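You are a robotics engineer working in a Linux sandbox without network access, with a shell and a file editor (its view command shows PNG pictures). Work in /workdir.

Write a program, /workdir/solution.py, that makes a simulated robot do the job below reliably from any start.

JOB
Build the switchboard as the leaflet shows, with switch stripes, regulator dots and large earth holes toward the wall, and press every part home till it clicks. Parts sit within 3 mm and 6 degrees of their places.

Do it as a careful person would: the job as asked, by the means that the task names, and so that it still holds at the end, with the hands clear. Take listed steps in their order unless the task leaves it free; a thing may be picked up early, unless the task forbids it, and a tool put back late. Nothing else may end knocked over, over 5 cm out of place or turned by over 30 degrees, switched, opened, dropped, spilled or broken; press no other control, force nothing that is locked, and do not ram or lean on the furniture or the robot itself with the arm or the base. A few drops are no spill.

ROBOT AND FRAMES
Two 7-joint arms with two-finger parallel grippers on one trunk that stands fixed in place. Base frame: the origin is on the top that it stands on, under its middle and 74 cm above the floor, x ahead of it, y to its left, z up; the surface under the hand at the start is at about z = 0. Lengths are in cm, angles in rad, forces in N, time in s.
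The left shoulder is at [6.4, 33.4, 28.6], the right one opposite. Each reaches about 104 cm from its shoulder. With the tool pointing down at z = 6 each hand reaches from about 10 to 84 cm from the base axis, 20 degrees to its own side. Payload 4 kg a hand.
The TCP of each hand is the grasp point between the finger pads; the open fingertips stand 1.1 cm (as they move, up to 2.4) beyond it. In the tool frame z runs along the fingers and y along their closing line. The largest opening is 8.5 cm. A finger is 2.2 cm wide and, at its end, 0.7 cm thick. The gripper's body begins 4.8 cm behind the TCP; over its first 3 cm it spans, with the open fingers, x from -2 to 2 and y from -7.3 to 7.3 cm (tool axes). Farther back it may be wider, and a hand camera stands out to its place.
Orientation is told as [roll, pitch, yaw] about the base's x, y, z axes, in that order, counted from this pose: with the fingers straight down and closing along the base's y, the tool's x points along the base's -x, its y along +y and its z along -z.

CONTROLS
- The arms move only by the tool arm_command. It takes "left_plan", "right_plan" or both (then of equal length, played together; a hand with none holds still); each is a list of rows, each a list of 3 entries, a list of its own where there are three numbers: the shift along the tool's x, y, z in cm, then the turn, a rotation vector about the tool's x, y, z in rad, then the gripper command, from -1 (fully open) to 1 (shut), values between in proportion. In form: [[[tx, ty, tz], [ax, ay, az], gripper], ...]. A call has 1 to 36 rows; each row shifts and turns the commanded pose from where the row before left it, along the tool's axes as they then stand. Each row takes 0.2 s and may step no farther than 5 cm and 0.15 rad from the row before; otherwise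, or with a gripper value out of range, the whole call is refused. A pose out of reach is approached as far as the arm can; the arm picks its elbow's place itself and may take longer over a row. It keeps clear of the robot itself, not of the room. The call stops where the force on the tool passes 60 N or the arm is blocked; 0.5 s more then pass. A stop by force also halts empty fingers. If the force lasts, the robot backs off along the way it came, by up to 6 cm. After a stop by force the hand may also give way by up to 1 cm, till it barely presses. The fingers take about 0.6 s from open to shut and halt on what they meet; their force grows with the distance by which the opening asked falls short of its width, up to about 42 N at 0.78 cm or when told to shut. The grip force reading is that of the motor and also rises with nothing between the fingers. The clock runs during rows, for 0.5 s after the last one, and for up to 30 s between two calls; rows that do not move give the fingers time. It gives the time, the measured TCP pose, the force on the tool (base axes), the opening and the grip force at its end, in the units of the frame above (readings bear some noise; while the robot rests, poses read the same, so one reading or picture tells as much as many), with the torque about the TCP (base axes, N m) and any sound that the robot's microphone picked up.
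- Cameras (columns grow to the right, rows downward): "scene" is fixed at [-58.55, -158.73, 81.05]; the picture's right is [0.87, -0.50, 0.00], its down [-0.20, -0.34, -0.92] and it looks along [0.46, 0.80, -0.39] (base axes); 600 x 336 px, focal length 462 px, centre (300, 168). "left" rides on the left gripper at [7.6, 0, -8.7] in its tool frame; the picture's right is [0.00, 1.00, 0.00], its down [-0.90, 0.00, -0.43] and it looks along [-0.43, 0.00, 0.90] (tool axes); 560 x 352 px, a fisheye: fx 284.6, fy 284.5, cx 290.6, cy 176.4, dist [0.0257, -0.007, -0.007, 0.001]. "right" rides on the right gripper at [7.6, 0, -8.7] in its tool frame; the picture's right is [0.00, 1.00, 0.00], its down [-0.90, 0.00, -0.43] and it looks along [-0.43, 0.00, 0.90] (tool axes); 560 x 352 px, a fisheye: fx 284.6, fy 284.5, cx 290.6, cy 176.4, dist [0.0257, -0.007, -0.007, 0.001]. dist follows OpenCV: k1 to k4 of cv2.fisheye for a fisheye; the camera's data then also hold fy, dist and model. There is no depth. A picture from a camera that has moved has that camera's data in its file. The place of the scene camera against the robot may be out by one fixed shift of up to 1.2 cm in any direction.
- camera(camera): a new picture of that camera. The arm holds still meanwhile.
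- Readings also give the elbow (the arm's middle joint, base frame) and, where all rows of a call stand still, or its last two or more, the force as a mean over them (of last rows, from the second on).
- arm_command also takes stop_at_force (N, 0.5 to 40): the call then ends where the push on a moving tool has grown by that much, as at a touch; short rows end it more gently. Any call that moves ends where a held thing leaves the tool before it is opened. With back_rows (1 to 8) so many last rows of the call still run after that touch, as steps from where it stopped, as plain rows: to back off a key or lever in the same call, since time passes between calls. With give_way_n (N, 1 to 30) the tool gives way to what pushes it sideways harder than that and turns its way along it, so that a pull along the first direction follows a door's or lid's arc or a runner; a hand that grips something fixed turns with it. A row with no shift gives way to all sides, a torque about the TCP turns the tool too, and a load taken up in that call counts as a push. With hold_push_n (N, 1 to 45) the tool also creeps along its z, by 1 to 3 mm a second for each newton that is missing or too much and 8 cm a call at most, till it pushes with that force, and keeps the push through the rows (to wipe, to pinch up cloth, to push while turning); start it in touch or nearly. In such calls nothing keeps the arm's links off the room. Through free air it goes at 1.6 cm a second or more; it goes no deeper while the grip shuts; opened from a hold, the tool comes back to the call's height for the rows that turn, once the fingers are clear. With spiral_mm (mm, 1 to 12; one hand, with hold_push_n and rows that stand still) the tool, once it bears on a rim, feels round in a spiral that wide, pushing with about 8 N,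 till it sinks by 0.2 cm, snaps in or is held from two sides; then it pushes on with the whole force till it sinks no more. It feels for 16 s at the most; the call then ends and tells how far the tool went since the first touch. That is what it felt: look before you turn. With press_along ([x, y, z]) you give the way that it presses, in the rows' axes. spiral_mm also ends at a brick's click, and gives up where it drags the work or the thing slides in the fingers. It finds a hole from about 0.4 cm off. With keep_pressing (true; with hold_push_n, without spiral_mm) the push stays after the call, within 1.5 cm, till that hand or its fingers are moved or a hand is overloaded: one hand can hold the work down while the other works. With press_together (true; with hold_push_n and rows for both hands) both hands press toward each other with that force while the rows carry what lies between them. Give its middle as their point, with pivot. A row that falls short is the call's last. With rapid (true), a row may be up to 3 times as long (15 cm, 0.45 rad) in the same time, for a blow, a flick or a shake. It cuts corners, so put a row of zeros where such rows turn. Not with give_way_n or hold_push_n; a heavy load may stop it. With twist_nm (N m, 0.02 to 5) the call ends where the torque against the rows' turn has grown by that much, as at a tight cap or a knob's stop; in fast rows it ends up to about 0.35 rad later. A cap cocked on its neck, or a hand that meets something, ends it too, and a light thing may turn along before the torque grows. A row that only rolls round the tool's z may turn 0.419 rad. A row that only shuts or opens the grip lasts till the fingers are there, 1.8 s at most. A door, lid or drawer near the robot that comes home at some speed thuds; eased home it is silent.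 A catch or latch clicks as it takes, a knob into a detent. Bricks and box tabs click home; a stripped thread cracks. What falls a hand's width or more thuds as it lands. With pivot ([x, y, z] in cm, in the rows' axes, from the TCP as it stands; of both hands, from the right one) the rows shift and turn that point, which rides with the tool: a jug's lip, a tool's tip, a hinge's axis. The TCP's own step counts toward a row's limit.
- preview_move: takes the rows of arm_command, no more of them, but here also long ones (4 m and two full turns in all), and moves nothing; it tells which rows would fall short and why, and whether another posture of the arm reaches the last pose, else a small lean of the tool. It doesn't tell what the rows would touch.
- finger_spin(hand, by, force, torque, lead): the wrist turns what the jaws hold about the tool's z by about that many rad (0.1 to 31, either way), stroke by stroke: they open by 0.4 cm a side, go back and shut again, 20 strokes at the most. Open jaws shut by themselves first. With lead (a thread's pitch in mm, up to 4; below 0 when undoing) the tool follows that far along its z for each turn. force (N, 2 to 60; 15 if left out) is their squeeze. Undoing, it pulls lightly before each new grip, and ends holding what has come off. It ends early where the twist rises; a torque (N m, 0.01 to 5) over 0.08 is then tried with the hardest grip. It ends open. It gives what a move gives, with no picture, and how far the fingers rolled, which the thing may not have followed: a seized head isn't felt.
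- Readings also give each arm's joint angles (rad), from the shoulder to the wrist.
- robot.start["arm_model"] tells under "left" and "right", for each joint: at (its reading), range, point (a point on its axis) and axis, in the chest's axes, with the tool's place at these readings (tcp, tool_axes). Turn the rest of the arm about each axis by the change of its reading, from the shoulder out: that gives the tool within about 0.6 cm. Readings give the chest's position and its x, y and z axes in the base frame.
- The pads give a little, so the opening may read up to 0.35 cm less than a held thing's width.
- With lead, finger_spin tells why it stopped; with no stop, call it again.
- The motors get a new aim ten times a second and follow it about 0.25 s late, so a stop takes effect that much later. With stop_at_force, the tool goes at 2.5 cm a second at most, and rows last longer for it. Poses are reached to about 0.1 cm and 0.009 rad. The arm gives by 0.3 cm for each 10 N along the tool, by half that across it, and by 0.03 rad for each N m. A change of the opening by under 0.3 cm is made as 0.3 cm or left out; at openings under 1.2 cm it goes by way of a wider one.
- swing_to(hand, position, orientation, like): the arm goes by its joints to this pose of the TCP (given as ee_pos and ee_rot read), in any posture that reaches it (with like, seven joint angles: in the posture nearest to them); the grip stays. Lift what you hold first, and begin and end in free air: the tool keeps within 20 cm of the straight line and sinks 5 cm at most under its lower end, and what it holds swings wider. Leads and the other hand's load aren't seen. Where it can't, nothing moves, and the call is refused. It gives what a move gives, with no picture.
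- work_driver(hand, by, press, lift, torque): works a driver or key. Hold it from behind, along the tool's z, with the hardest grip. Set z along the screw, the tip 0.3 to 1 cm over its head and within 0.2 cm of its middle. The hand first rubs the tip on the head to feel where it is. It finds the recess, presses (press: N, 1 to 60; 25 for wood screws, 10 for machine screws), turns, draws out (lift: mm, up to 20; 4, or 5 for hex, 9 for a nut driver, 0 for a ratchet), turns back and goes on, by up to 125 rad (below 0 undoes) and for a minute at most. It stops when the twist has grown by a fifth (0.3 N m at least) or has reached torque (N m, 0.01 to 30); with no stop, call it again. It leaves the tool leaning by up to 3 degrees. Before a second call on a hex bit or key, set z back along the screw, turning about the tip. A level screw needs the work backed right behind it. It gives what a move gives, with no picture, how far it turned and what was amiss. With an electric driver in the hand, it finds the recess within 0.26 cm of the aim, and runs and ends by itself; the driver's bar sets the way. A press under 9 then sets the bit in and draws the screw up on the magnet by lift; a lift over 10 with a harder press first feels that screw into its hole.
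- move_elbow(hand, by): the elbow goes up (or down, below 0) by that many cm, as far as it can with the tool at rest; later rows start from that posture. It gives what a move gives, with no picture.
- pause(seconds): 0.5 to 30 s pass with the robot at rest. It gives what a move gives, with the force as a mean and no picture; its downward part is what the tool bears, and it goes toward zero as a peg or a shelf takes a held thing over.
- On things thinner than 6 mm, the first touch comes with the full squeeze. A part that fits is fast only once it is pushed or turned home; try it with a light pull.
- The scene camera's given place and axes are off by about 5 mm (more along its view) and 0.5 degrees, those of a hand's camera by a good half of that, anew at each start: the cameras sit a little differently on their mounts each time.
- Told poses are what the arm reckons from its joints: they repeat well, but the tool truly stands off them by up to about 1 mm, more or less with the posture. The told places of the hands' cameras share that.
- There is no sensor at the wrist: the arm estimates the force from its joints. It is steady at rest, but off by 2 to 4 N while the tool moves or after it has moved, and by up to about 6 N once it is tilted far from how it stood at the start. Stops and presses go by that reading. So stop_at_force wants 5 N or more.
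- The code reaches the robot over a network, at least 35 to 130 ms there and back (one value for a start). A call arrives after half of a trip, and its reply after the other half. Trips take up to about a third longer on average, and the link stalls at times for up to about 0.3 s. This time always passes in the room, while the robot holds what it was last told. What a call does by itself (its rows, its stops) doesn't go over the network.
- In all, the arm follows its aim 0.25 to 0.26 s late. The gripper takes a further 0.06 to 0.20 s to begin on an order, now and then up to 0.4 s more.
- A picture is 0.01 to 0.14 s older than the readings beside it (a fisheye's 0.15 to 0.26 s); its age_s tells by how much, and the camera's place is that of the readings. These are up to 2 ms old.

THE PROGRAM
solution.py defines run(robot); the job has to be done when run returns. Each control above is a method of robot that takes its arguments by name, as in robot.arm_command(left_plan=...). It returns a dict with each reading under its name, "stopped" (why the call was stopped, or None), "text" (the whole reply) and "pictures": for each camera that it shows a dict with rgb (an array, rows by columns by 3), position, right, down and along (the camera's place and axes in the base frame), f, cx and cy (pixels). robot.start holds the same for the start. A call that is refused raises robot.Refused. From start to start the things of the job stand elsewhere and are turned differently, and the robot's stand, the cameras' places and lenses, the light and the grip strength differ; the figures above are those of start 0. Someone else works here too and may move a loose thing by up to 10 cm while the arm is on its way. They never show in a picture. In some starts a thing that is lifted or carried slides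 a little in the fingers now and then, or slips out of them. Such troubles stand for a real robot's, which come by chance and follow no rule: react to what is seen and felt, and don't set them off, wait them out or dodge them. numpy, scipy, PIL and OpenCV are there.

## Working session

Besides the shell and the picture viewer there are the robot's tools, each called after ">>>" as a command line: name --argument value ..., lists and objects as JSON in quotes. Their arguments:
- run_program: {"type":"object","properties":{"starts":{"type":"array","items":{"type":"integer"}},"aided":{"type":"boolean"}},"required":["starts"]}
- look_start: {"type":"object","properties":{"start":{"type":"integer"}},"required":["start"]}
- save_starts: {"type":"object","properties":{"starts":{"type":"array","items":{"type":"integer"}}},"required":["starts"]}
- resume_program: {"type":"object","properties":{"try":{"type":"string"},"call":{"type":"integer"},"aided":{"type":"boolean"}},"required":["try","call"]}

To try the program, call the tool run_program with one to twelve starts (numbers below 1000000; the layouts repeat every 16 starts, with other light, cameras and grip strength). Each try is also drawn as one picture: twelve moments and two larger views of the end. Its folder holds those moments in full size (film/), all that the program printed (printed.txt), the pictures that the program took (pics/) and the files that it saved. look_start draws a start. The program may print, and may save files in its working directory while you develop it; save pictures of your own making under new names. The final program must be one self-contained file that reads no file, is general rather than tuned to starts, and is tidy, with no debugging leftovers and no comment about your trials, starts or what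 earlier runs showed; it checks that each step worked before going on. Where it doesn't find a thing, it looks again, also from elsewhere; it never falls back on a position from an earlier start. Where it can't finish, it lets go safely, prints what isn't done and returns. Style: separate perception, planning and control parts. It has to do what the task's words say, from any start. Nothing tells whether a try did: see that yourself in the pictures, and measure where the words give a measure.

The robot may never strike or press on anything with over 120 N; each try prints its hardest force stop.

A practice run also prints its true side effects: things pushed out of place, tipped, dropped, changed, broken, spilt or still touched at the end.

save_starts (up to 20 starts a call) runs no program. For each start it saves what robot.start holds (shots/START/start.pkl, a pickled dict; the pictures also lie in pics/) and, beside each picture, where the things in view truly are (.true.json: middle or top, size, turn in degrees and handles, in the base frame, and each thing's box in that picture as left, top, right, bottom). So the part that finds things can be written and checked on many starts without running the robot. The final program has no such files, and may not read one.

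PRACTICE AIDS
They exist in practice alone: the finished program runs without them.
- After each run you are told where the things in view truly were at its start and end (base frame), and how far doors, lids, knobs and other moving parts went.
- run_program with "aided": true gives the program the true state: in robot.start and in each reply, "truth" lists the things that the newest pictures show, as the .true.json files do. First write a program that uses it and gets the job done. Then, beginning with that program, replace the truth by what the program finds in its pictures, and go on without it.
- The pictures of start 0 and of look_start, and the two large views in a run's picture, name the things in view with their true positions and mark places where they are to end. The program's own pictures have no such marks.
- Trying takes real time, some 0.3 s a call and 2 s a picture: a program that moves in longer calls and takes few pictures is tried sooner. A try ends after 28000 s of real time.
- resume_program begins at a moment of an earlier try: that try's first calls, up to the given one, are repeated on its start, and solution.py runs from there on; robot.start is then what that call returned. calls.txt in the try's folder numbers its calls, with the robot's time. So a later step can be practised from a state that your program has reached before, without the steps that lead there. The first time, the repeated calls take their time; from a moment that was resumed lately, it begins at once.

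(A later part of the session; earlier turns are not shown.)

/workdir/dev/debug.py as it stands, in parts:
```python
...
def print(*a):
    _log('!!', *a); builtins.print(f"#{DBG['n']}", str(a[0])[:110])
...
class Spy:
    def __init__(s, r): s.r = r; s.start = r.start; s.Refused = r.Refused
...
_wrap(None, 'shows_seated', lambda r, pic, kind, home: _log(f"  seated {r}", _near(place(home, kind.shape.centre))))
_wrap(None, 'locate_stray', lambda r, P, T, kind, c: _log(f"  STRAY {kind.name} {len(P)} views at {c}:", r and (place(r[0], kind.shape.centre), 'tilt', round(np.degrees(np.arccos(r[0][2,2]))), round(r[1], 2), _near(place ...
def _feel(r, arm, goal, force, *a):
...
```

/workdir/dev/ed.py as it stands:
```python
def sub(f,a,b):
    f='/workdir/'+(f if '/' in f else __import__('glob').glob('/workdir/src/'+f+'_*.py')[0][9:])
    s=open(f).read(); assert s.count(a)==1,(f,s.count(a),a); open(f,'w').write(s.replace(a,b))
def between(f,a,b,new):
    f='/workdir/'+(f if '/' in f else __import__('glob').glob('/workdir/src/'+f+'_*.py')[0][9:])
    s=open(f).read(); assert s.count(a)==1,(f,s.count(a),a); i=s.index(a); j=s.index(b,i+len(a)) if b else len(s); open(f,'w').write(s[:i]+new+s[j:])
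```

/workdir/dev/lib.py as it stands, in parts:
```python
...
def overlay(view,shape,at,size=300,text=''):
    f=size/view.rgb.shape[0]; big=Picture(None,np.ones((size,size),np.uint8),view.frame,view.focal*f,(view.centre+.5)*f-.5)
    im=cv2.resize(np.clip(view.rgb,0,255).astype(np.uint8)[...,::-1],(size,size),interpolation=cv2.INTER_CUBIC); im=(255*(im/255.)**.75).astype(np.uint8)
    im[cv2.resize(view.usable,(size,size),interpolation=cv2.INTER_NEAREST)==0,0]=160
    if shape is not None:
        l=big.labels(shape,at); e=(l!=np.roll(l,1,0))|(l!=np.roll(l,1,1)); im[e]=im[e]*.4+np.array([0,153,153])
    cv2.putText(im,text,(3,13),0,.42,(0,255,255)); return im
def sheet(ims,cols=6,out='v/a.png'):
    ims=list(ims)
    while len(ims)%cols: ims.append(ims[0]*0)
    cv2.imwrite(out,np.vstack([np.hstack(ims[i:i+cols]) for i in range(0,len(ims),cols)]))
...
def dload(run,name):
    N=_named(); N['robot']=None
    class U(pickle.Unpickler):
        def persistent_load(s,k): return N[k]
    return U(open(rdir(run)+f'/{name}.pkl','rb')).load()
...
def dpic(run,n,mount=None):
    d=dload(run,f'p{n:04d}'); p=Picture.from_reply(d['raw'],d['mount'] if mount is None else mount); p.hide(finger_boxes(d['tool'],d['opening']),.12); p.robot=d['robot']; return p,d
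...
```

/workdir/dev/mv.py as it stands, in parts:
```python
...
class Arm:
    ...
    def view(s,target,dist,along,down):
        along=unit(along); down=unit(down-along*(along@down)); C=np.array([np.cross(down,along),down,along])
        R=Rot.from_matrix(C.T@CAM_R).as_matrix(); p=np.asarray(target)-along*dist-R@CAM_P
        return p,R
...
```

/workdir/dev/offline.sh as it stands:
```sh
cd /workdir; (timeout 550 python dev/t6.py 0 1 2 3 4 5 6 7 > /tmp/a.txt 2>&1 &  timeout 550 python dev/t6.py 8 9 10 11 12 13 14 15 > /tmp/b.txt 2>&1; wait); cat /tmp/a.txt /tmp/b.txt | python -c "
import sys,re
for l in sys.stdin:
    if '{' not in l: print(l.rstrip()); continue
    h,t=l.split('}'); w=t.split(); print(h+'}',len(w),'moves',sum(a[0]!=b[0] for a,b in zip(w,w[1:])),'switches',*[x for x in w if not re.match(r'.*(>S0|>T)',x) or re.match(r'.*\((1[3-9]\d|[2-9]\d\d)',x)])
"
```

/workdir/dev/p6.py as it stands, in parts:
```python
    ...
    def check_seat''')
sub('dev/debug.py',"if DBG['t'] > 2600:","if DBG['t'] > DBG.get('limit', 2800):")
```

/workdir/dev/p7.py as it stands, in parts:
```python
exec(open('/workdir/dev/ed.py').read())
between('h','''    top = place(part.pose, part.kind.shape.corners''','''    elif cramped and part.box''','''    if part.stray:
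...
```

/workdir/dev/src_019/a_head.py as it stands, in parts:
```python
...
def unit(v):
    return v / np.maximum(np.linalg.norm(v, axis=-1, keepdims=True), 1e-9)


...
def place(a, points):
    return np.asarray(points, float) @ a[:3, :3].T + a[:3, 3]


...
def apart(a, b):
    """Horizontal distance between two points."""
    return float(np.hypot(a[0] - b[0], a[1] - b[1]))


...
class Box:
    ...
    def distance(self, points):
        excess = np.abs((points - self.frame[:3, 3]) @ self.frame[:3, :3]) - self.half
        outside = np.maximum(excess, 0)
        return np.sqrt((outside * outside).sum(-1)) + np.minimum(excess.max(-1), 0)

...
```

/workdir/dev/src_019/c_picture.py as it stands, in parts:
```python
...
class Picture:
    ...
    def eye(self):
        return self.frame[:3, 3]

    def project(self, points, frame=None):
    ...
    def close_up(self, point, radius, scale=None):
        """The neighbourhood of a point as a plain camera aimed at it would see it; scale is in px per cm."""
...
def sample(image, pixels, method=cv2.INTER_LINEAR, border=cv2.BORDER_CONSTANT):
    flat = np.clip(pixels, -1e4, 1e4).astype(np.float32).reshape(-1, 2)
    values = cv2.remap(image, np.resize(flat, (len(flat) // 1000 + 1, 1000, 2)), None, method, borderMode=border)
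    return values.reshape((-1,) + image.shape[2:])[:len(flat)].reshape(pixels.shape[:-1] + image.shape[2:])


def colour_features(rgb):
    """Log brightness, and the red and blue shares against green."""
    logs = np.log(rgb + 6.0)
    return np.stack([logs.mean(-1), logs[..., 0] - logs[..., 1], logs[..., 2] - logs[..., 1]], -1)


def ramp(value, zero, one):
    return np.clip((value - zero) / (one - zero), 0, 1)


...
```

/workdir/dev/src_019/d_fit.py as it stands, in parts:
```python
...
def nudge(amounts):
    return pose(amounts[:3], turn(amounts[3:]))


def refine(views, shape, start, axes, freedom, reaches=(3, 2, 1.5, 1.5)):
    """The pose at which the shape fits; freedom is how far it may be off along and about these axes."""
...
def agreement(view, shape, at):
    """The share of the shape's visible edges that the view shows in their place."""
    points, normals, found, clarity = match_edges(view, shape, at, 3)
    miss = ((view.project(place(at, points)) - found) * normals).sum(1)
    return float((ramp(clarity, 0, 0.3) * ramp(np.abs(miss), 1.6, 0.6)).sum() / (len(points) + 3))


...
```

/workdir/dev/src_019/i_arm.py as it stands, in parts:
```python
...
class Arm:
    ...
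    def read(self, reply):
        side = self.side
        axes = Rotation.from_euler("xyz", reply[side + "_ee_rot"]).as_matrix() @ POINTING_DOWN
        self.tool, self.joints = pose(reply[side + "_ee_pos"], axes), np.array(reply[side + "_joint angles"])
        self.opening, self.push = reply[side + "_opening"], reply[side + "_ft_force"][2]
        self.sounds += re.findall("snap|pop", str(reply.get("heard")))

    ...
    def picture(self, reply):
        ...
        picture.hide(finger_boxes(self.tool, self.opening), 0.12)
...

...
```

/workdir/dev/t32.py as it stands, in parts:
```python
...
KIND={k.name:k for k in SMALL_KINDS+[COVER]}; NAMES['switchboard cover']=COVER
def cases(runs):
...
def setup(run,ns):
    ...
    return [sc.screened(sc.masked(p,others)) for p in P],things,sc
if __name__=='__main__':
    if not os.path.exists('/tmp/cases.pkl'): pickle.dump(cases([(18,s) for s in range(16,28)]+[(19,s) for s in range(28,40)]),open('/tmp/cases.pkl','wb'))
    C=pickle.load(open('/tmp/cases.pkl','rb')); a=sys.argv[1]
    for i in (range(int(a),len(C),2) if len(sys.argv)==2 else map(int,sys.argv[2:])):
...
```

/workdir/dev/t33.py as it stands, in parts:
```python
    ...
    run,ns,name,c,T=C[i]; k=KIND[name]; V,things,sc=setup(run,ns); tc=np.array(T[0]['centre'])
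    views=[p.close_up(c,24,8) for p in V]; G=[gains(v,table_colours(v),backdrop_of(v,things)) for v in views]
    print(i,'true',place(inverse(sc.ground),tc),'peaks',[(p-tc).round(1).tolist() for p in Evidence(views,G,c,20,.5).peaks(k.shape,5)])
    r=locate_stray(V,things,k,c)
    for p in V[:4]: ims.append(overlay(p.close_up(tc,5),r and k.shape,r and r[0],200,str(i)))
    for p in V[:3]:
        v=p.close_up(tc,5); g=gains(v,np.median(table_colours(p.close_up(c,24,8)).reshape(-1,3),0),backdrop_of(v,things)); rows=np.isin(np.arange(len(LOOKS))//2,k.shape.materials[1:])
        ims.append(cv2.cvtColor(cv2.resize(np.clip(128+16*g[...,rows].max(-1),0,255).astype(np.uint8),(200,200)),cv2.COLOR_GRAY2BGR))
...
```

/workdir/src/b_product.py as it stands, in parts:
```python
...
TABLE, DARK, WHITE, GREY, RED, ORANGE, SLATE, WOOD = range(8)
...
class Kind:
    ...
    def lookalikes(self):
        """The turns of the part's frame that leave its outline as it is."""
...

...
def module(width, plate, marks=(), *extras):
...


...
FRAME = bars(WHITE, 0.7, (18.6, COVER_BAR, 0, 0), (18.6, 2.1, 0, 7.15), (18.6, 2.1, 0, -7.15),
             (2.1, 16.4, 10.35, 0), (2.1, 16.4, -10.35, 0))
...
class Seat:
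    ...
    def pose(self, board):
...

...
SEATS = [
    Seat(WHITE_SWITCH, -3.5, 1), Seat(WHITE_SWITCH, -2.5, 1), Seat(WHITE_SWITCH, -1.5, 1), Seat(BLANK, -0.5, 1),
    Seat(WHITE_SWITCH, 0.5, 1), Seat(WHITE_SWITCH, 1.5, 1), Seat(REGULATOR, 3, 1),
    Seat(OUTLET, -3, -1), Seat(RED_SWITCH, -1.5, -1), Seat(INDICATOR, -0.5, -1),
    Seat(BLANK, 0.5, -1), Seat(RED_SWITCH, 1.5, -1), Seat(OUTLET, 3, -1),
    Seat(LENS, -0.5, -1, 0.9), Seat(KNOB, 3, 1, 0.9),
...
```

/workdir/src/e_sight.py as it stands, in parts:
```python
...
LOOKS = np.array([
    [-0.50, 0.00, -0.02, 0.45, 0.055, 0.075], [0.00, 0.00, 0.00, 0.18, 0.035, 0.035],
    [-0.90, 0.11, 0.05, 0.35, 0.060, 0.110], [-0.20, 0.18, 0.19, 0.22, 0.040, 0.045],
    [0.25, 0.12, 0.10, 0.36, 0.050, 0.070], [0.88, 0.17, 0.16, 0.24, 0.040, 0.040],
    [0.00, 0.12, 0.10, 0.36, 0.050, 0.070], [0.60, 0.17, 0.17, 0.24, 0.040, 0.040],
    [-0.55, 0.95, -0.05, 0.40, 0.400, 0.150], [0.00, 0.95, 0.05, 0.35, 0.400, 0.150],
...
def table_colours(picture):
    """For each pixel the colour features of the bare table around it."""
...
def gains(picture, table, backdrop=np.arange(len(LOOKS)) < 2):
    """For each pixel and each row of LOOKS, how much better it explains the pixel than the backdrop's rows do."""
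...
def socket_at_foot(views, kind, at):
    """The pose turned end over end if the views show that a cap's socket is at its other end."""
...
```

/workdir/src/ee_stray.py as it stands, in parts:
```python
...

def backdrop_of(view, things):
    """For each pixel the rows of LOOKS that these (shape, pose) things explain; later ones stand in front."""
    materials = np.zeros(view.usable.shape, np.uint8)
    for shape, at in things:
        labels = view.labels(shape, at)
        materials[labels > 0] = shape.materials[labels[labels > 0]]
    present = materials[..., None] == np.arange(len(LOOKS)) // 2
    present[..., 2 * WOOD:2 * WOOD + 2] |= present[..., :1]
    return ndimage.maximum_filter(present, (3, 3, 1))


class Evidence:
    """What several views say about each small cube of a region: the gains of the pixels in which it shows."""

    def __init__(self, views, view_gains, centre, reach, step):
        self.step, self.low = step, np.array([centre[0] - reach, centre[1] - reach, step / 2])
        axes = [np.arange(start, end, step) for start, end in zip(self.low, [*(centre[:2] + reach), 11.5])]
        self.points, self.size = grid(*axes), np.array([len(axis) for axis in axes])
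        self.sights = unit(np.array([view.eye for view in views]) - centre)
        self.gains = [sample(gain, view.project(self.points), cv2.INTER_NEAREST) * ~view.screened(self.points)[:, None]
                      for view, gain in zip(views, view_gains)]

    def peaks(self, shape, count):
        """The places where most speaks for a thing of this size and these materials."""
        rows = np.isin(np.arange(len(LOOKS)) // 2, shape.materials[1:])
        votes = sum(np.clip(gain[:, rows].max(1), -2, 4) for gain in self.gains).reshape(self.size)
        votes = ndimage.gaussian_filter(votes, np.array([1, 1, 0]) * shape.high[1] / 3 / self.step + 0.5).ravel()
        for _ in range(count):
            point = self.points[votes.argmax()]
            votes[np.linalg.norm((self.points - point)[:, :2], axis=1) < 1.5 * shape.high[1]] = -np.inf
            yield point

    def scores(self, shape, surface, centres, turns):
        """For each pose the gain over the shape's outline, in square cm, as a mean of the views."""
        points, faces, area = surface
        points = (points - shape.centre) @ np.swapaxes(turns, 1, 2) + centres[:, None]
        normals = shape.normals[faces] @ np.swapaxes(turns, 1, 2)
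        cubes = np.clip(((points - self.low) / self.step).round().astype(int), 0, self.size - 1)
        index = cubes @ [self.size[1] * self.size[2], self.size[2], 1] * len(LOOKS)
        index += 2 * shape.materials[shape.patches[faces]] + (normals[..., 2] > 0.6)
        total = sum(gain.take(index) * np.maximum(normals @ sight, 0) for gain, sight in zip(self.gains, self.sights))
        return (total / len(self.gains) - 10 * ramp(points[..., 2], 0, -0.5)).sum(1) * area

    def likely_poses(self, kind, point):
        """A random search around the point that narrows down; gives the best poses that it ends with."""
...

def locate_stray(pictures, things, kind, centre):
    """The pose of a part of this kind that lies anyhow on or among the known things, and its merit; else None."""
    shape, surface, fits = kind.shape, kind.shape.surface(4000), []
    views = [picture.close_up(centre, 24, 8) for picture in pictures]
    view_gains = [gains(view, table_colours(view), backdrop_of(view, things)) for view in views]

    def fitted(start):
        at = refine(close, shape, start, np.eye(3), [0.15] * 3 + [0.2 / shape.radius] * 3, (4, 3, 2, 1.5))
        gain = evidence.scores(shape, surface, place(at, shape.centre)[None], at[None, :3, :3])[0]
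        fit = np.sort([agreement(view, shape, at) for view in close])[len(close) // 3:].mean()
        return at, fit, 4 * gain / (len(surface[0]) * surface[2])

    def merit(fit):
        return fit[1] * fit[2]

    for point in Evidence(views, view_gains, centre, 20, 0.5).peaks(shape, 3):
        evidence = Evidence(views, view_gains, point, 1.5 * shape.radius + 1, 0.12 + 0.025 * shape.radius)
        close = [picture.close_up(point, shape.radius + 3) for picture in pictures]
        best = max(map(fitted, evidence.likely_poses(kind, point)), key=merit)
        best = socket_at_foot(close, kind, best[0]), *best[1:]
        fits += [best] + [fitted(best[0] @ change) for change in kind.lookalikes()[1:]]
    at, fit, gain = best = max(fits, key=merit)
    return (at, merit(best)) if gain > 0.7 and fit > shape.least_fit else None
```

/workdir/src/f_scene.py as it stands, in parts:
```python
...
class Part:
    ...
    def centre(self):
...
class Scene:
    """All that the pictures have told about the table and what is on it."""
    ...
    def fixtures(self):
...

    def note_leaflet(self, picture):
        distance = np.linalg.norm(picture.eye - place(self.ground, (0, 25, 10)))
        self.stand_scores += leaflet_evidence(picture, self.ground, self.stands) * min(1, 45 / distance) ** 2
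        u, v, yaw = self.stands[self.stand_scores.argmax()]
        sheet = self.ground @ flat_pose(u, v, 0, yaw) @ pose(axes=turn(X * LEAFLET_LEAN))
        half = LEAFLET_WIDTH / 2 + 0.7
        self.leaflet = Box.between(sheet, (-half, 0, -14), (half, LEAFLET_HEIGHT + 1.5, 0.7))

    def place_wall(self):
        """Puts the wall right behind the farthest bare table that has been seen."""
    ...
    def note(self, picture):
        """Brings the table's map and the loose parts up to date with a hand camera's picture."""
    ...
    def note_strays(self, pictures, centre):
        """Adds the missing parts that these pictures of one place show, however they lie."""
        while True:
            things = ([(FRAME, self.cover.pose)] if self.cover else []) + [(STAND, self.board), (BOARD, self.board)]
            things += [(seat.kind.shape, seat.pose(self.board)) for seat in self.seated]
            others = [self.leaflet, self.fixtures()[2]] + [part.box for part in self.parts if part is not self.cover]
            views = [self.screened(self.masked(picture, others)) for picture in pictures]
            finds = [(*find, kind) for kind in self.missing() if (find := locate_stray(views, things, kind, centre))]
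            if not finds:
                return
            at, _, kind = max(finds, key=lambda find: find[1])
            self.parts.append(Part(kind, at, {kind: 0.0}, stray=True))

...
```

View /workdir/v/a.png

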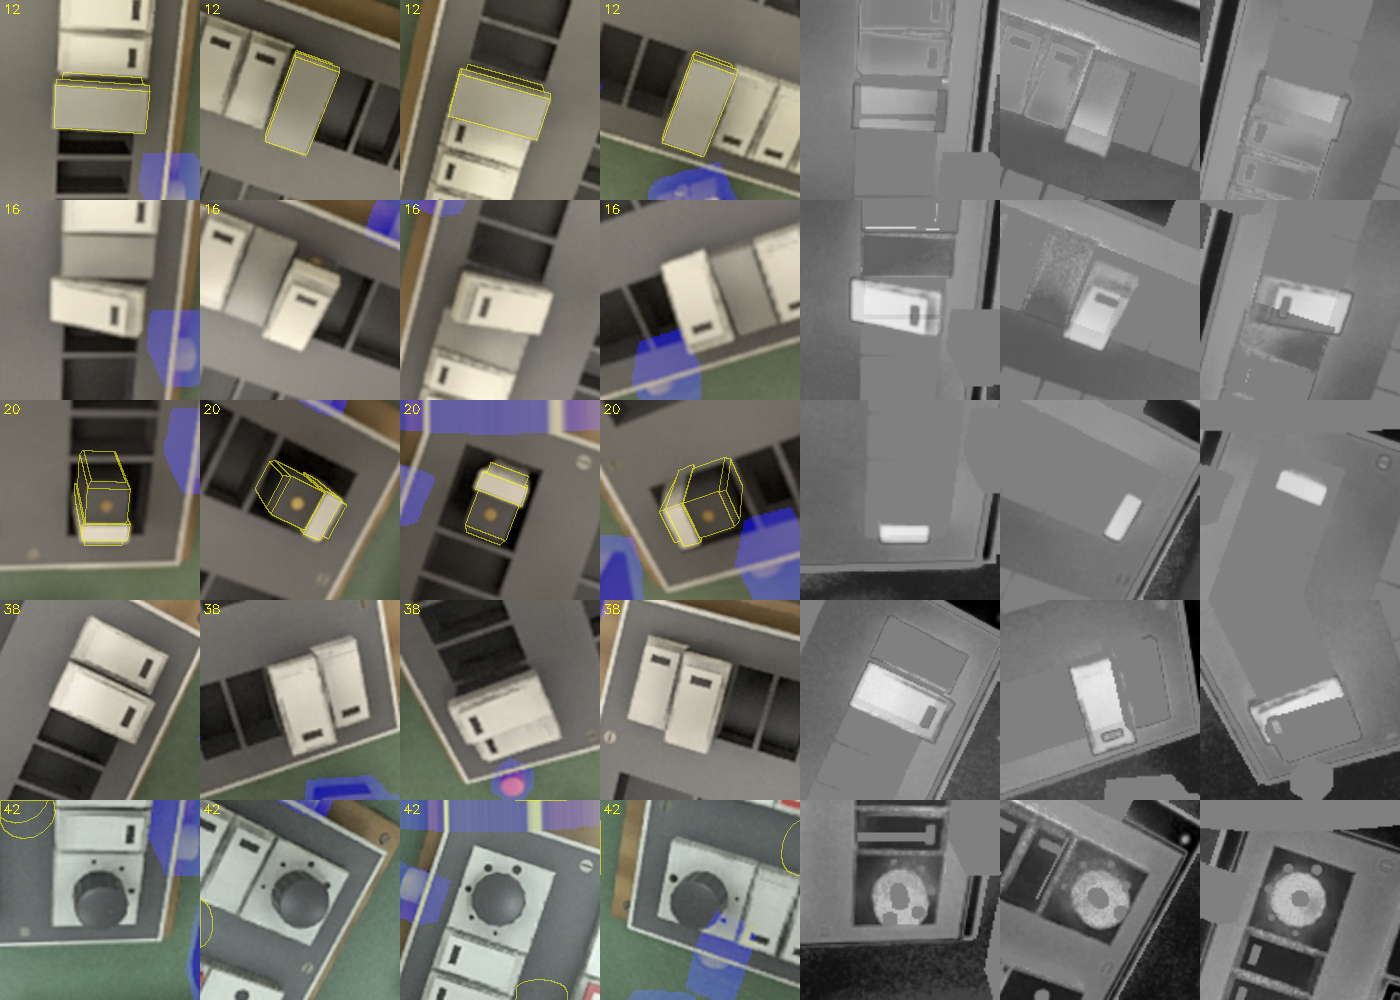

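```bash
cd /workdir; python - <<'E'
exec(open('/workdir/dev/ed.py').read())
between('ee','''def backdrop_of(view, things):''','''class Evidence:''','''def gains_over(view, things):
    """The gains against these (shape, pose) things, of which later ones stand in front, and the table."""
    materials = np.zeros(view.usable.shape, np.uint8)
    for shape, at in things:
        labels = view.labels(shape, at)
        materials[labels > 0] = shape.materials[labels[labels > 0]]
    present = materials[..., None] == np.arange(len(LOOKS)) // 2
    present[..., 2 * WOOD:2 * WOOD + 2] |= present[..., :1]
    gain = gains(view, table_colours(view), ndimage.maximum_filter(present, (3, 3, 1)))
    for material in np.unique(materials[view.usable > 0]):
        region = (materials == material) & (view.usable > 0)
        if region.sum() > 2500:   # what speaks for a part all over a wide surface says nothing
            gain[region] -= np.maximum(np.percentile(gain[region], 60, axis=0), 0)
    return gain


''')
between('ee','''def locate_stray(''',None,'''def locate_stray(pictures, things, kind, centre):
    """The pose of a part of this kind that lies anyhow on or among the known things, and its merit; else None."""
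    shape, surface, fits = kind.shape, kind.shape.surface(4000), []
    views = [picture.close_up(centre, 24, 8) for picture in pictures]
    view_gains = [gains_over(view, things) for view in views]
    freedom = np.repeat([0.15, 0.2 / shape.radius], 3)

    def fitted(start):
        at = refine(close, shape, start, np.eye(3), freedom, (4, 3, 2, 1.5))
        gain = evidence.scores(shape, surface, place(at, shape.centre)[None], at[None, :3, :3])[0]
        fit = np.sort([agreement(view, shape, at) for view in close])[len(close) // 3:].mean()
        return at, fit, 4 * gain / (len(surface[0]) * surface[2])

    def merit(fit):
        return fit[1] ** 2 * fit[2]

    for point in Evidence(views, view_gains, centre, 20, 0.5).peaks(shape, 3):
        evidence = Evidence(views, view_gains, point, 1.5 * shape.radius + 1, 0.12 + 0.025 * shape.radius)
        close = [picture.close_up(point, shape.radius + 3) for picture in pictures]
        best = max(map(fitted, evidence.likely_poses(kind, point) + evidence.likely_poses(kind, point)), key=merit)
        for change in list(kind.lookalikes()) * 40 * bool(best[2] > 0.5):
            jolt = pose(shape.centre) @ nudge(np.random.normal(0, 3 * freedom) * np.random.rand()) @ pose(-shape.centre)
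            best = max(best, fitted(best[0] @ change @ jolt), key=merit)
        fits.append((socket_at_foot(close, kind, best[0]), *best[1:]))
    at, fit, gain = best = max(fits, key=merit)
    return (at, merit(best)) if gain > 0.7 and fit > shape.least_fit else None
''')
sub('ee','''        for change in list(kind.lookalikes()) * 40 * bool(best[2] > 0.5):
''','''        for change in itertools.islice(itertools.cycle(kind.lookalikes()), 60 if best[2] > 0.5 else 0):
''')
sub('dev/t33.py','gains(v,table_colours(v),backdrop_of(v,things))','gains_over(v,things)')
sub('dev/t33.py','gains(v,np.median(table_colours(p.close_up(c,24,8)).reshape(-1,3),0),backdrop_of(v,things))','gains_over(v,things)')
E
(timeout 560 python dev/t32.py x 12 16 20 38 42 12 16 20 38 42 > /tmp/a.txt 2>&1 & timeout 560 python dev/t32.py x 12 16 20 38 42 12 16 20 38 42 > /tmp/b.txt 2>&1; wait); cat /tmp/a.txt /tmp/b.txt | sort -n
```

```text
12 19#301 blank 10s true z6.1 t5 e0.09 dt3 m0.91 ok
12 19#301 blank 12s true z6.1 t5 e0.11 dt1 m0.89 ok
12 19#301 blank 13s true z6.1 t5 e0.10 dt2 m0.89 ok
12 19#301 blank 13s true z6.1 t5 e0.11 dt3 m0.89 ok
16 20#344 white  10s true z5.9 t27 e0.12 dt-0 m0.89 ok
16 20#344 white  10s true z5.9 t27 e0.12 dt-1 m0.92 ok
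16 20#344 white  8s true z5.9 t27 e0.12 dt-1 m0.92 ok
16 20#344 white  8s true z5.9 t27 e0.43 dt-15 m0.52 BAD
20 21#312 white  8s true z5.0 t82 e0.16 dt-3 m0.28 ok
20 21#312 white  9s true z5.0 t82 MISS
20 21#312 white  9s true z5.0 t82 MISS
20 21#312 white  9s true z5.0 t82 e0.18 dt-4 m0.28 ok
38 26#156 white  12s true z6.3 t7 e0.06 dt1 m0.67 ok
38 26#156 white  12s true z6.3 t7 e0.10 dt-0 m0.68 ok
38 26#156 white  13s true z6.3 t7 e0.17 dt-1 m0.75 ok
38 26#156 white  13s true z6.3 t7 e0.17 dt1 m0.69 ok
42 27#810 regula 11s true z7.0 t0 e6.21 dt66 m0.12 BAD
42 27#810 regula 11s true z7.0 t0 e6.38 dt65 m0.11 BAD
42 27#810 regula 13s true z7.0 t0 e8.34 dt54 m0.13 BAD
42 27#810 regula 14s true z7.0 t0 e6.10 dt56 m0.11 BAD
```

```bash
cd /workdir; python - <<'E'
exec(open('/workdir/dev/ed.py').read())
sub('ee','''    def __init__(self, views, view_gains, centre, reach, step):''','''    def __init__(self, views, view_gains, solid, centre, reach, step):''')
sub('ee','''        self.sights = unit(''','''        self.solid = solid(self.points)
        self.sights = unit(''')
sub('ee','''np.clip(gain[:, rows].max(1), -2, 4) for gain in self.gains).reshape(self.size)''','''np.clip(gain[:, rows].max(1) - 1, -1, 4) for gain in self.gains).reshape(self.size)''')
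sub('ee','''        index = cubes @ [self.size[1] * self.size[2], self.size[2], 1] * len(LOOKS)
        index += 2 * shape.materials[shape.patches[faces]] + (normals[..., 2] > 0.6)
''','''        cubes = cubes @ [self.size[1] * self.size[2], self.size[2], 1]
        index = cubes * len(LOOKS) + 2 * shape.materials[shape.patches[faces]] + (normals[..., 2] > 0.6)
''')
sub('ee','''        return (total / len(self.gains) - 10 * ramp(points[..., 2], 0, -0.5)).sum(1) * area''',
'''        return (total / len(self.gains) - 10 * (ramp(points[..., 2], 0, -0.5) + self.solid[cubes])).sum(1) * area''')
sub('ee','''def locate_stray(pictures, things, kind, centre):
    """The pose of a part of this kind that lies anyhow on or among the known things, and its merit; else None."""''',
'''def locate_stray(pictures, things, solid, kind, centre):
    """The pose of a part of this kind that lies anyhow on or among the known things, and its merit; else None.

    solid(points) tells where the part cannot be.
    """''')
sub('ee','Evidence(views, view_gains, centre, 20, 0.5)','Evidence(views, view_gains, solid, centre, 20, 0.5)')
sub('ee','Evidence(views, view_gains, point,','Evidence(views, view_gains, solid, point,')
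sub('f','locate_stray(views, things, kind, centre))]','locate_stray(views, things, self.solid, kind, centre))]')
sub('f','''    def note_leaflet(self, picture):''','''    def solid(self, points):
        """Whether each point lies well inside the board or a fitted module."""
        housing, base, _ = self.fixtures()
        inside = housing.distance(points) < -0.4
        for seat in [seat for seat in SEATS if seat.foot < 0]:
            block = Box(seat.pose(self.board) @ seat.kind.block.frame, seat.kind.block.half).distance(points)
            inside = inside | (block < -0.3) if seat in self.seated else inside & (block > 0)
        return inside | (base.distance(points) < -0.4)

    def note_leaflet(self, picture):''')
sub('dev/t33.py','Evidence(views,G,c','Evidence(views,G,sc.solid,c'); sub('dev/t33.py','locate_stray(V,things,k','locate_stray(V,things,sc.solid,k'); sub('dev/t32.py','locate_stray(V,things,k','locate_stray(V,things,sc.solid,k')
sub('dev/debug.py','lambda r, P, T, kind, c:','lambda r, P, T, S, kind, c:')
E
(timeout 560 python dev/t32.py x 16 20 42 16 20 42 16 20 > /tmp/a.txt 2>&1 & timeout 560 python dev/t32.py x 16 20 42 16 20 42 16 20  > /tmp/b.txt 2>&1; wait); cat /tmp/a.txt /tmp/b.txt | sort -n
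```

```text
16 20#344 white  16s true z5.9 t27 e0.11 dt-0 m0.93 ok
16 20#344 white  16s true z5.9 t27 e0.12 dt-1 m0.94 ok
16 20#344 white  16s true z5.9 t27 e0.13 dt-0 m0.95 ok
16 20#344 white  17s true z5.9 t27 e0.11 dt-0 m0.94 ok
16 20#344 white  18s true z5.9 t27 e0.12 dt-0 m0.92 ok
16 20#344 white  18s true z5.9 t27 e0.14 dt-0 m0.95 ok
20 21#312 white  10s true z5.0 t82 MISS
20 21#312 white  10s true z5.0 t82 MISS
20 21#312 white  11s true z5.0 t82 MISS
20 21#312 white  8s true z5.0 t82 MISS
20 21#312 white  9s true z5.0 t82 MISS
20 21#312 white  9s true z5.0 t82 MISS
42 27#810 regula 14s true z7.0 t0 e6.65 dt58 m0.10 BAD
42 27#810 regula 14s true z7.0 t0 e9.73 dt53 m0.08 BAD
42 27#810 regula 15s true z7.0 t0 e6.23 dt59 m0.10 BAD
42 27#810 regula 15s true z7.0 t0 e6.34 dt54 m0.11 BAD
```

```bash
cd /workdir; cat > dev/t34.py <<'E'
__name__='x'; exec(open('/workdir/dev/t32.py').read())
C=pickle.load(open('/tmp/cases.pkl','rb'))
run,ns,name,c,T=C[42]; k=KIND[name]; V,things,sc=setup(run,ns); tc=np.array(T[0]['centre'])
views=[p.close_up(c,24,8) for p in V]; G=[gains_over(v,things) for v in views]
print([(p-tc).round(1).tolist() for p in Evidence(views,G,sc.solid,c,20,.5).peaks(k.shape,8)])
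ims=[]
for v,g in zip(views,G):
    ims+=[overlay(v,None,None,340),cv2.cvtColor(cv2.resize(np.clip(128+16*g[...,2:4].max(-1),0,255).astype(np.uint8),(340,340)),cv2.COLOR_GRAY2BGR)]
    f=colour_features(v.rgb)-table_colours(v)
    print([(sample(f,v.project(q[None]))[0],sample(g[...,2:4].max(-1),v.project(q[None]))[0].round(1)) for q in (tc+[.7,.3,.7],place(sc.board,[2,0,0]))])
sheet(ims,4)
E
python dev/t34.py
```

```text
[[-6.0, 0.8, -1.2], [-8.0, 2.8, -1.2], [-9.5, 4.2, -1.2], [-4.5, -0.8, -1.2], [-11.0, 5.8, -1.2], [1.0, 0.2, -1.2], [-8.0, 0.8, 1.2], [-6.0, 2.8, 1.2]]
[(array([-0.37,  0.19,  0.21], dtype=float32), np.float32(0.0)), (array([-0.45,  0.02,  0.08], dtype=float32), np.float32(2.6))]
[(array([-0.42,  0.12,  0.15], dtype=float32), np.float32(1.2)), (array([-0.06,  0.02,  0.09], dtype=float32), np.float32(0.5))]
[(array([-0.38,  0.09,  0.16], dtype=float32), np.float32(0.3)), (array([-0.41,  0.02,  0.08], dtype=float32), np.float32(2.4))]
[(array([-0.41,  0.21,  0.21], dtype=float32), np.float32(4.0)), (array([-0.43,  0.03,  0.09], dtype=float32), np.float32(2.4))]
```

View /workdir/v/a.png

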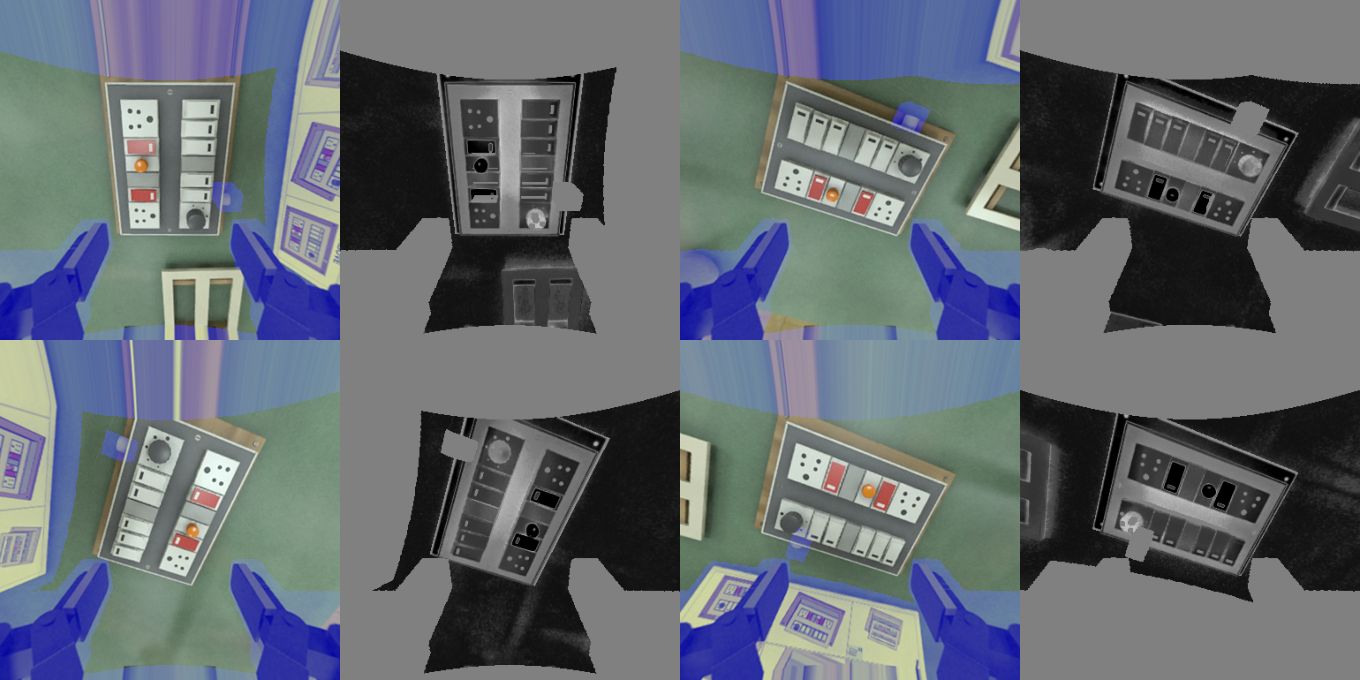

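```bash
cd /workdir; python - <<'E'
exec(open('/workdir/dev/ed.py').read())
sub('ee','np.percentile(gain[region], 60, axis=0)','np.percentile(gain[region], 80, axis=0)')
sub('ee','.peaks(shape, 3):','.peaks(shape, 6 if shape.smooth else 3):')
sub('ee','60 if best[2] > 0.5 else 0','60 if best[2] > 0.3 else 0')
sub('ee','''        fits.append((socket_at_foot(close, kind, best[0]), *best[1:]))
    at, fit, gain = best = max(fits, key=merit)
    return (at, merit(best)) if gain > 0.7 and fit > shape.least_fit else None
''','''        fits.append((socket_at_foot(close, kind, best[0]), *best[1:]))
        if merit(best) > 0.6:
            break
    at, fit, _ = best = max(fits, key=merit)
    return (at, merit(best)) if merit(best) > LEAST_MERIT and fit > shape.least_fit else None
''')
sub('ee','''def gains_over(''','''LEAST_MERIT = 0.15


def gains_over(''')
sub('dev/t32.py',"if __name__=='__main__':\n","if __name__=='__main__':\n    LEAST_MERIT=0\n")
E
(timeout 570 python dev/t32.py 0 > /tmp/a.txt 2>&1 & timeout 570 python dev/t32.py 1 > /tmp/b.txt 2>&1; wait); cat /tmp/a.txt /tmp/b.txt | sort -n > /tmp/c.txt; wc -l < /tmp/c.txt; grep -c "none ok" /tmp/c.txt; grep -v "none ok" /tmp/c.txt | grep " ok" | sed -E 's/.* m([0-9.]+).*/\1/' | sort -n | tr '\n' ' '; echo; grep -v " ok" /tmp/c.txt
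```

```text
44
12
0.30 0.65 0.66 0.72 0.73 0.74 0.80 0.87 0.89 1.02 1.16 1.18 1.27 1.29 1.37 1.42 1.62 1.64 1.67 1.68 2.01 2.14 2.18 2.41 2.95 3.09 4.15 
15 19#1027 cover 16s true z4.3 t18 MISS
20 21#312 white  13s true z5.0 t82 e0.49 dt-4 m0.11 BAD
22 22#156 regula 16s PHANTOM 0.09 [62.54 38.66  2.61]
26 22#402 regula 9s true z2.0 t0 MISS
40 26#856 cover 17s true z6.1 t5 MISS
```

```bash
cd /workdir; python - <<'E'
exec(open('/workdir/dev/ed.py').read())
sub('ee','np.maximum(np.percentile(gain[region], 80, axis=0), 0)','np.clip(np.percentile(gain[region], 80, axis=0), 0, 2.5)')
E
(timeout 570 python dev/t32.py x 15 40 15 40 20 42 > /tmp/a.txt 2>&1 & timeout 570 python dev/t32.py x 15 40 15 40 20 42 > /tmp/b.txt 2>&1; wait); cat /tmp/a.txt /tmp/b.txt | sort -n; grep cover /tmp/c.txt
```

```text
15 19#1027 cover 14s true z4.3 t18 MISS
15 19#1027 cover 14s true z4.3 t18 e0.10 dt0 m1.97 ok
15 19#1027 cover 15s true z4.3 t18 MISS
15 19#1027 cover 18s true z4.3 t18 MISS
20 21#312 white  11s true z5.0 t82 MISS
20 21#312 white  14s true z5.0 t82 MISS
40 26#856 cover 19s true z6.1 t5 MISS
40 26#856 cover 20s true z6.1 t5 MISS
40 26#856 cover 32s true z6.1 t5 MISS
40 26#856 cover 33s true z6.1 t5 MISS
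42 27#810 regula 22s true z7.0 t0 e0.05 dt1 m0.30 ok
42 27#810 regula 26s true z7.0 t0 e0.06 dt0 m0.30 ok
14 19#997 cover 20s true z4.9 t22 e0.17 dt0 m1.37 ok
15 19#1027 cover 16s true z4.3 t18 MISS
28 23#915 cover 12s true z4.7 t21 e0.06 dt-0 m2.41 ok
29 23#945 cover 26s true z5.4 t18 e0.03 dt0 m1.16 ok
40 26#856 cover 17s true z6.1 t5 MISS
43 32#785 cover 15s true z1.8 t7 e0.14 dt1 m3.09 ok
```

```bash
cd /workdir; cat > dev/t34.py <<'E'
__name__='x'; exec(open('/workdir/dev/t32.py').read())
C=pickle.load(open('/tmp/cases.pkl','rb'))
for i in map(int,sys.argv[1:]):
    run,ns,name,c,T=C[i]; k=KIND[name]; V,things,sc=setup(run,ns); tc=np.array(T[0]['centre'])
    views=[p.close_up(c,24,8) for p in V]; G=[gains_over(v,things) for v in views]
    for p in Evidence(views,G,sc.solid,c,20,.5).peaks(k.shape,3):
        print(i,'peak',(p-tc).round(1))
        for solid in (sc.solid,lambda q:np.zeros(len(q),bool)):
            ev=Evidence(views,G,solid,p,1.5*k.shape.radius+1,.12+.025*k.shape.radius); sf=k.shape.surface(2000)
            for _ in range(2):
                A=ev.likely_poses(k,p); S=ev.scores(k.shape,sf,np.array([place(a,k.shape.centre) for a in A]),np.array(A)[:,:3,:3]); print('    ',(place(A[S.argmax()],k.shape.centre)-tc).round(1),round(S.max()),end='')
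        print()
E
python dev/t34.py 15 & python dev/t34.py 40 > /tmp/a.txt; wait; cat /tmp/a.txt
```

```text
15 peak [ 5.1 -3.5 -4. ]
     [19.3 -1.  14.3] 0     [18.8 -6.9 11. ] 0     [-0.2  0.  -0.1] 335     [ 0.1 -0.2 -0.4] 335
15 peak [-6.4 -8.  -3. ]
     [  8.7 -21.3  10.2] 0     [-14.1 -25.9  13.4] 0     [ 0.2 -0.4 -0.3] 367     [ 0.  -0.1 -0.3] 385
15 peak [ 4.6  9.  -2.6]
     [21.7 -6.9 10. ] 0     [25.  -4.6  8.4] 0     [-0.3  0.1 -0.3] 403     [-0.2  0.1 -0.2] 394
40 peak [-9.6  8.6 -5.8]
     [-21.6  22.3   1.1] 0     [-24.7   6.9  -1.1] 0     [-0.8  0.1 -2.9] 97     [-0.3  0.6 -3.3] 98
40 peak [0.9 2.1 5.2]
     [-12.5   0.1  10.2] 31     [-10.3   1.3  13.7] 59     [-6.9  4.  12.3] 77     [-7.7  3.  12.2] 65
40 peak [ 0.4 16.1 -4.8]
     [ 8.5 25.2  1.1] 0     [ 0.2 31.3  3.7] 0     [ 1.3 27.1  3.3] 0     [ 7.1 27.   4.4] 0
```

```bash
cd /workdir; python - <<'E'
exec(open('/workdir/dev/ed.py').read())
between('ee','''    for material in np.unique(materials[view.usable > 0]):''','''    return gain
''','''    slate = (materials == SLATE) & (view.usable > 0)
    if slate.sum() > 2500:   # where it is shaded, the board's top looks like a dark part
        gain[slate, 2 * DARK:2 * DARK + 2] -= np.clip(np.percentile(gain[slate, 2 * DARK + 1], 80), 0, 2.5)
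''')
sub('ee','''        votes = sum(np.clip(gain[:, rows].max(1) - 1, -1, 4) for gain in self.gains).reshape(self.size)
''','''        votes = sum(np.clip(gain[:, rows].max(1), 0 if shape.smooth else -2, 4) for gain in self.gains).reshape(self.size)
''')
sub('ee','''        return (total / len(self.gains) - 10 * (ramp(points[..., 2], 0, -0.5) + self.solid[cubes])).sum(1) * area''',
'''        buried = ramp(points[..., 2], 0, -0.5) + self.solid[cubes] * (shape is not FRAME)
        return (total / len(self.gains) - 10 * buried).sum(1) * area''')
E
(timeout 570 python dev/t32.py x 15 40 15 40 20 42 14 12 16 38 29 > /tmp/a.txt 2>&1 & timeout 570 python dev/t32.py x 15 40 15 40 20 42 14 12 16 38 29 > /tmp/b.txt 2>&1; wait); cat /tmp/a.txt /tmp/b.txt | sort -n
```

```text
12 19#301 blank 5s true z6.1 t5 e0.12 dt2 m0.90 ok
12 19#301 blank 6s true z6.1 t5 e0.13 dt2 m0.90 ok
14 19#997 cover 15s true z4.9 t22 e0.17 dt0 m1.91 ok
14 19#997 cover 17s true z4.9 t22 e0.17 dt0 m1.91 ok
15 19#1027 cover 13s true z4.3 t18 e0.11 dt-0 m2.54 ok
15 19#1027 cover 13s true z4.3 t18 e0.11 dt0 m2.56 ok
15 19#1027 cover 16s true z4.3 t18 e0.11 dt-0 m2.47 ok
15 19#1027 cover 16s true z4.3 t18 e0.11 dt-0 m2.52 ok
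16 20#344 white  5s true z5.9 t27 e0.12 dt-1 m0.87 ok
16 20#344 white  5s true z5.9 t27 e0.13 dt-1 m0.90 ok
20 21#312 white  11s true z5.0 t82 MISS
20 21#312 white  13s true z5.0 t82 MISS
29 23#945 cover 12s true z5.4 t18 e0.06 dt0 m1.31 ok
29 23#945 cover 14s true z5.4 t18 e0.05 dt0 m1.32 ok
38 26#156 white  5s true z6.3 t7 e0.11 dt0 m0.82 ok
38 26#156 white  7s true z6.3 t7 e0.10 dt0 m0.78 ok
40 26#856 cover 15s true z6.1 t5 e0.16 dt-0 m1.43 ok
40 26#856 cover 15s true z6.1 t5 e0.16 dt-0 m1.44 ok
40 26#856 cover 16s true z6.1 t5 e0.16 dt-0 m1.47 ok
40 26#856 cover 18s true z6.1 t5 e0.16 dt-0 m1.41 ok
42 27#810 regula 24s true z7.0 t0 e0.06 dt0 m0.29 ok
42 27#810 regula 29s true z7.0 t0 e0.04 dt6 m0.29 ok
```

```bash
cd /workdir; python - <<'E'
exec(open('/workdir/dev/ed.py').read())
sub('f','''            block = Box(seat.pose(self.board) @ seat.kind.block.frame, seat.kind.block.half).distance(points)
            inside = inside | (block < -0.3) if seat in self.seated else inside & (block > 0)
''','''            block = replace(seat.kind.block, frame=seat.pose(self.board) @ seat.kind.block.frame)
            if seat in self.seated:
                inside |= block.distance(points) < -0.3
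            else:
                inside &= block.distance(points + 0.8 * Z) > 0
''')
E
(timeout 570 python dev/t32.py x 20 20 20 16 > /tmp/a.txt 2>&1 & timeout 570 python dev/t32.py x 20 20 20 16 > /tmp/b.txt 2>&1; wait); cat /tmp/a.txt /tmp/b.txt | sort -n
cat > dev/t35.py <<'E'
exec(open('/workdir/dev/lib.py').read())
run=(18,22); p,d=dpic(run,11); d2=dload(run,'p0032'); sc=Scene(d2['boards']['left']); sc.parts=[q for q in d2['parts']]; sc.leaflet=d2['leaflet']; sc.place_wall()
for n in (11,14,18):
    sc.note(dpic(run,n)[0]); print(n,[(q.kind.name,q.centre.round(1)) for q in sc.parts if apart(q.centre,(19.7,36.7))<6])
E
python dev/t35.py; bash dev/offline.sh
```

```text
16 20#344 white  6s true z5.9 t27 e0.12 dt-0 m0.89 ok
16 20#344 white  6s true z5.9 t27 e0.12 dt-1 m0.85 ok
20 21#312 white  11s true z5.0 t82 e0.13 dt-3 m0.27 ok
20 21#312 white  13s true z5.0 t82 e0.13 dt-3 m0.28 ok
20 21#312 white  13s true z5.0 t82 e0.15 dt-3 m0.28 ok
20 21#312 white  13s true z5.0 t82 e0.15 dt-3 m0.28 ok
20 21#312 white  14s true z5.0 t82 e0.10 dt-2 m0.26 ok
20 21#312 white  16s true z5.0 t82 e0.10 dt-2 m0.25 ok
11 [('regulator', array([20.1, 36.8,  1.9]))]
14 [('regulator', array([20.1, 36.8,  1.9]))]
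18 [('regulator', array([20.1, 36.8,  1.9]))]
0 {'plan': 11, 'route': 1, 'swing': 324, 'n': 92} 30 moves 3 switches lwhi-20>T-20(139)
1 {'plan': 19, 'route': 2, 'swing': 377, 'n': 101} 30 moves 3 switches rwhi-10>T-10(143) lred-28>T58(132)
2 {'plan': 10, 'route': 2, 'swing': 341, 'n': 101} 29 moves 4 switches lout-10>S-10(92)
3 {'plan': 13, 'route': 5, 'swing': 370, 'n': 110} 29 moves 3 switches rwhi58>T58(174) rind-20>T-20(150)
4 {'plan': 8, 'route': 2, 'swing': 317, 'n': 94} 28 moves 2 switches
5 {'plan': 8, 'route': 2, 'swing': 347, 'n': 95} 30 moves 2 switches lred20>T20(196)
6 {'plan': 12, 'route': 3, 'swing': 391, 'n': 107} 32 moves 4 switches
7 {'plan': 13, 'route': 2, 'swing': 371, 'n': 95} 29 moves 4 switches rred20>T20(130)
8 {'plan': 13, 'route': 5, 'swing': 404, 'n': 116} 31 moves 6 switches lred35>T35(154)
9 {'plan': 10, 'route': 4, 'swing': 415, 'n': 118} 28 moves 7 switches lwhi-20>T-20(135) lwhi-35>T51(148)
10 {'plan': 18, 'route': 1, 'swing': 339, 'n': 93} 32 moves 1 switches rwhi0>T0(148) rwhi-10>S-10(74) rreg-10>S-10(79) rreg-10>S-10(71) lcov-10>S-10(106)
11 {'plan': 17, 'route': 4, 'swing': 354, 'n': 93} 31 moves 3 switches rred-10>T-10(256) lred-35>T51(175)
12 {'plan': 14, 'route': 2, 'swing': 358, 'n': 98} 30 moves 3 switches
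13 {'plan': 12, 'route': 2, 'swing': 324, 'n': 95} 30 moves 1 switches rwhi-28>T58(131)
14 {'plan': 13, 'route': 2, 'swing': 322, 'n': 92} 29 moves 1 switches rwhi-28>T58(160)
15 {'plan': 8, 'route': 5, 'swing': 372, 'n': 102} 28 moves 3 switches
```

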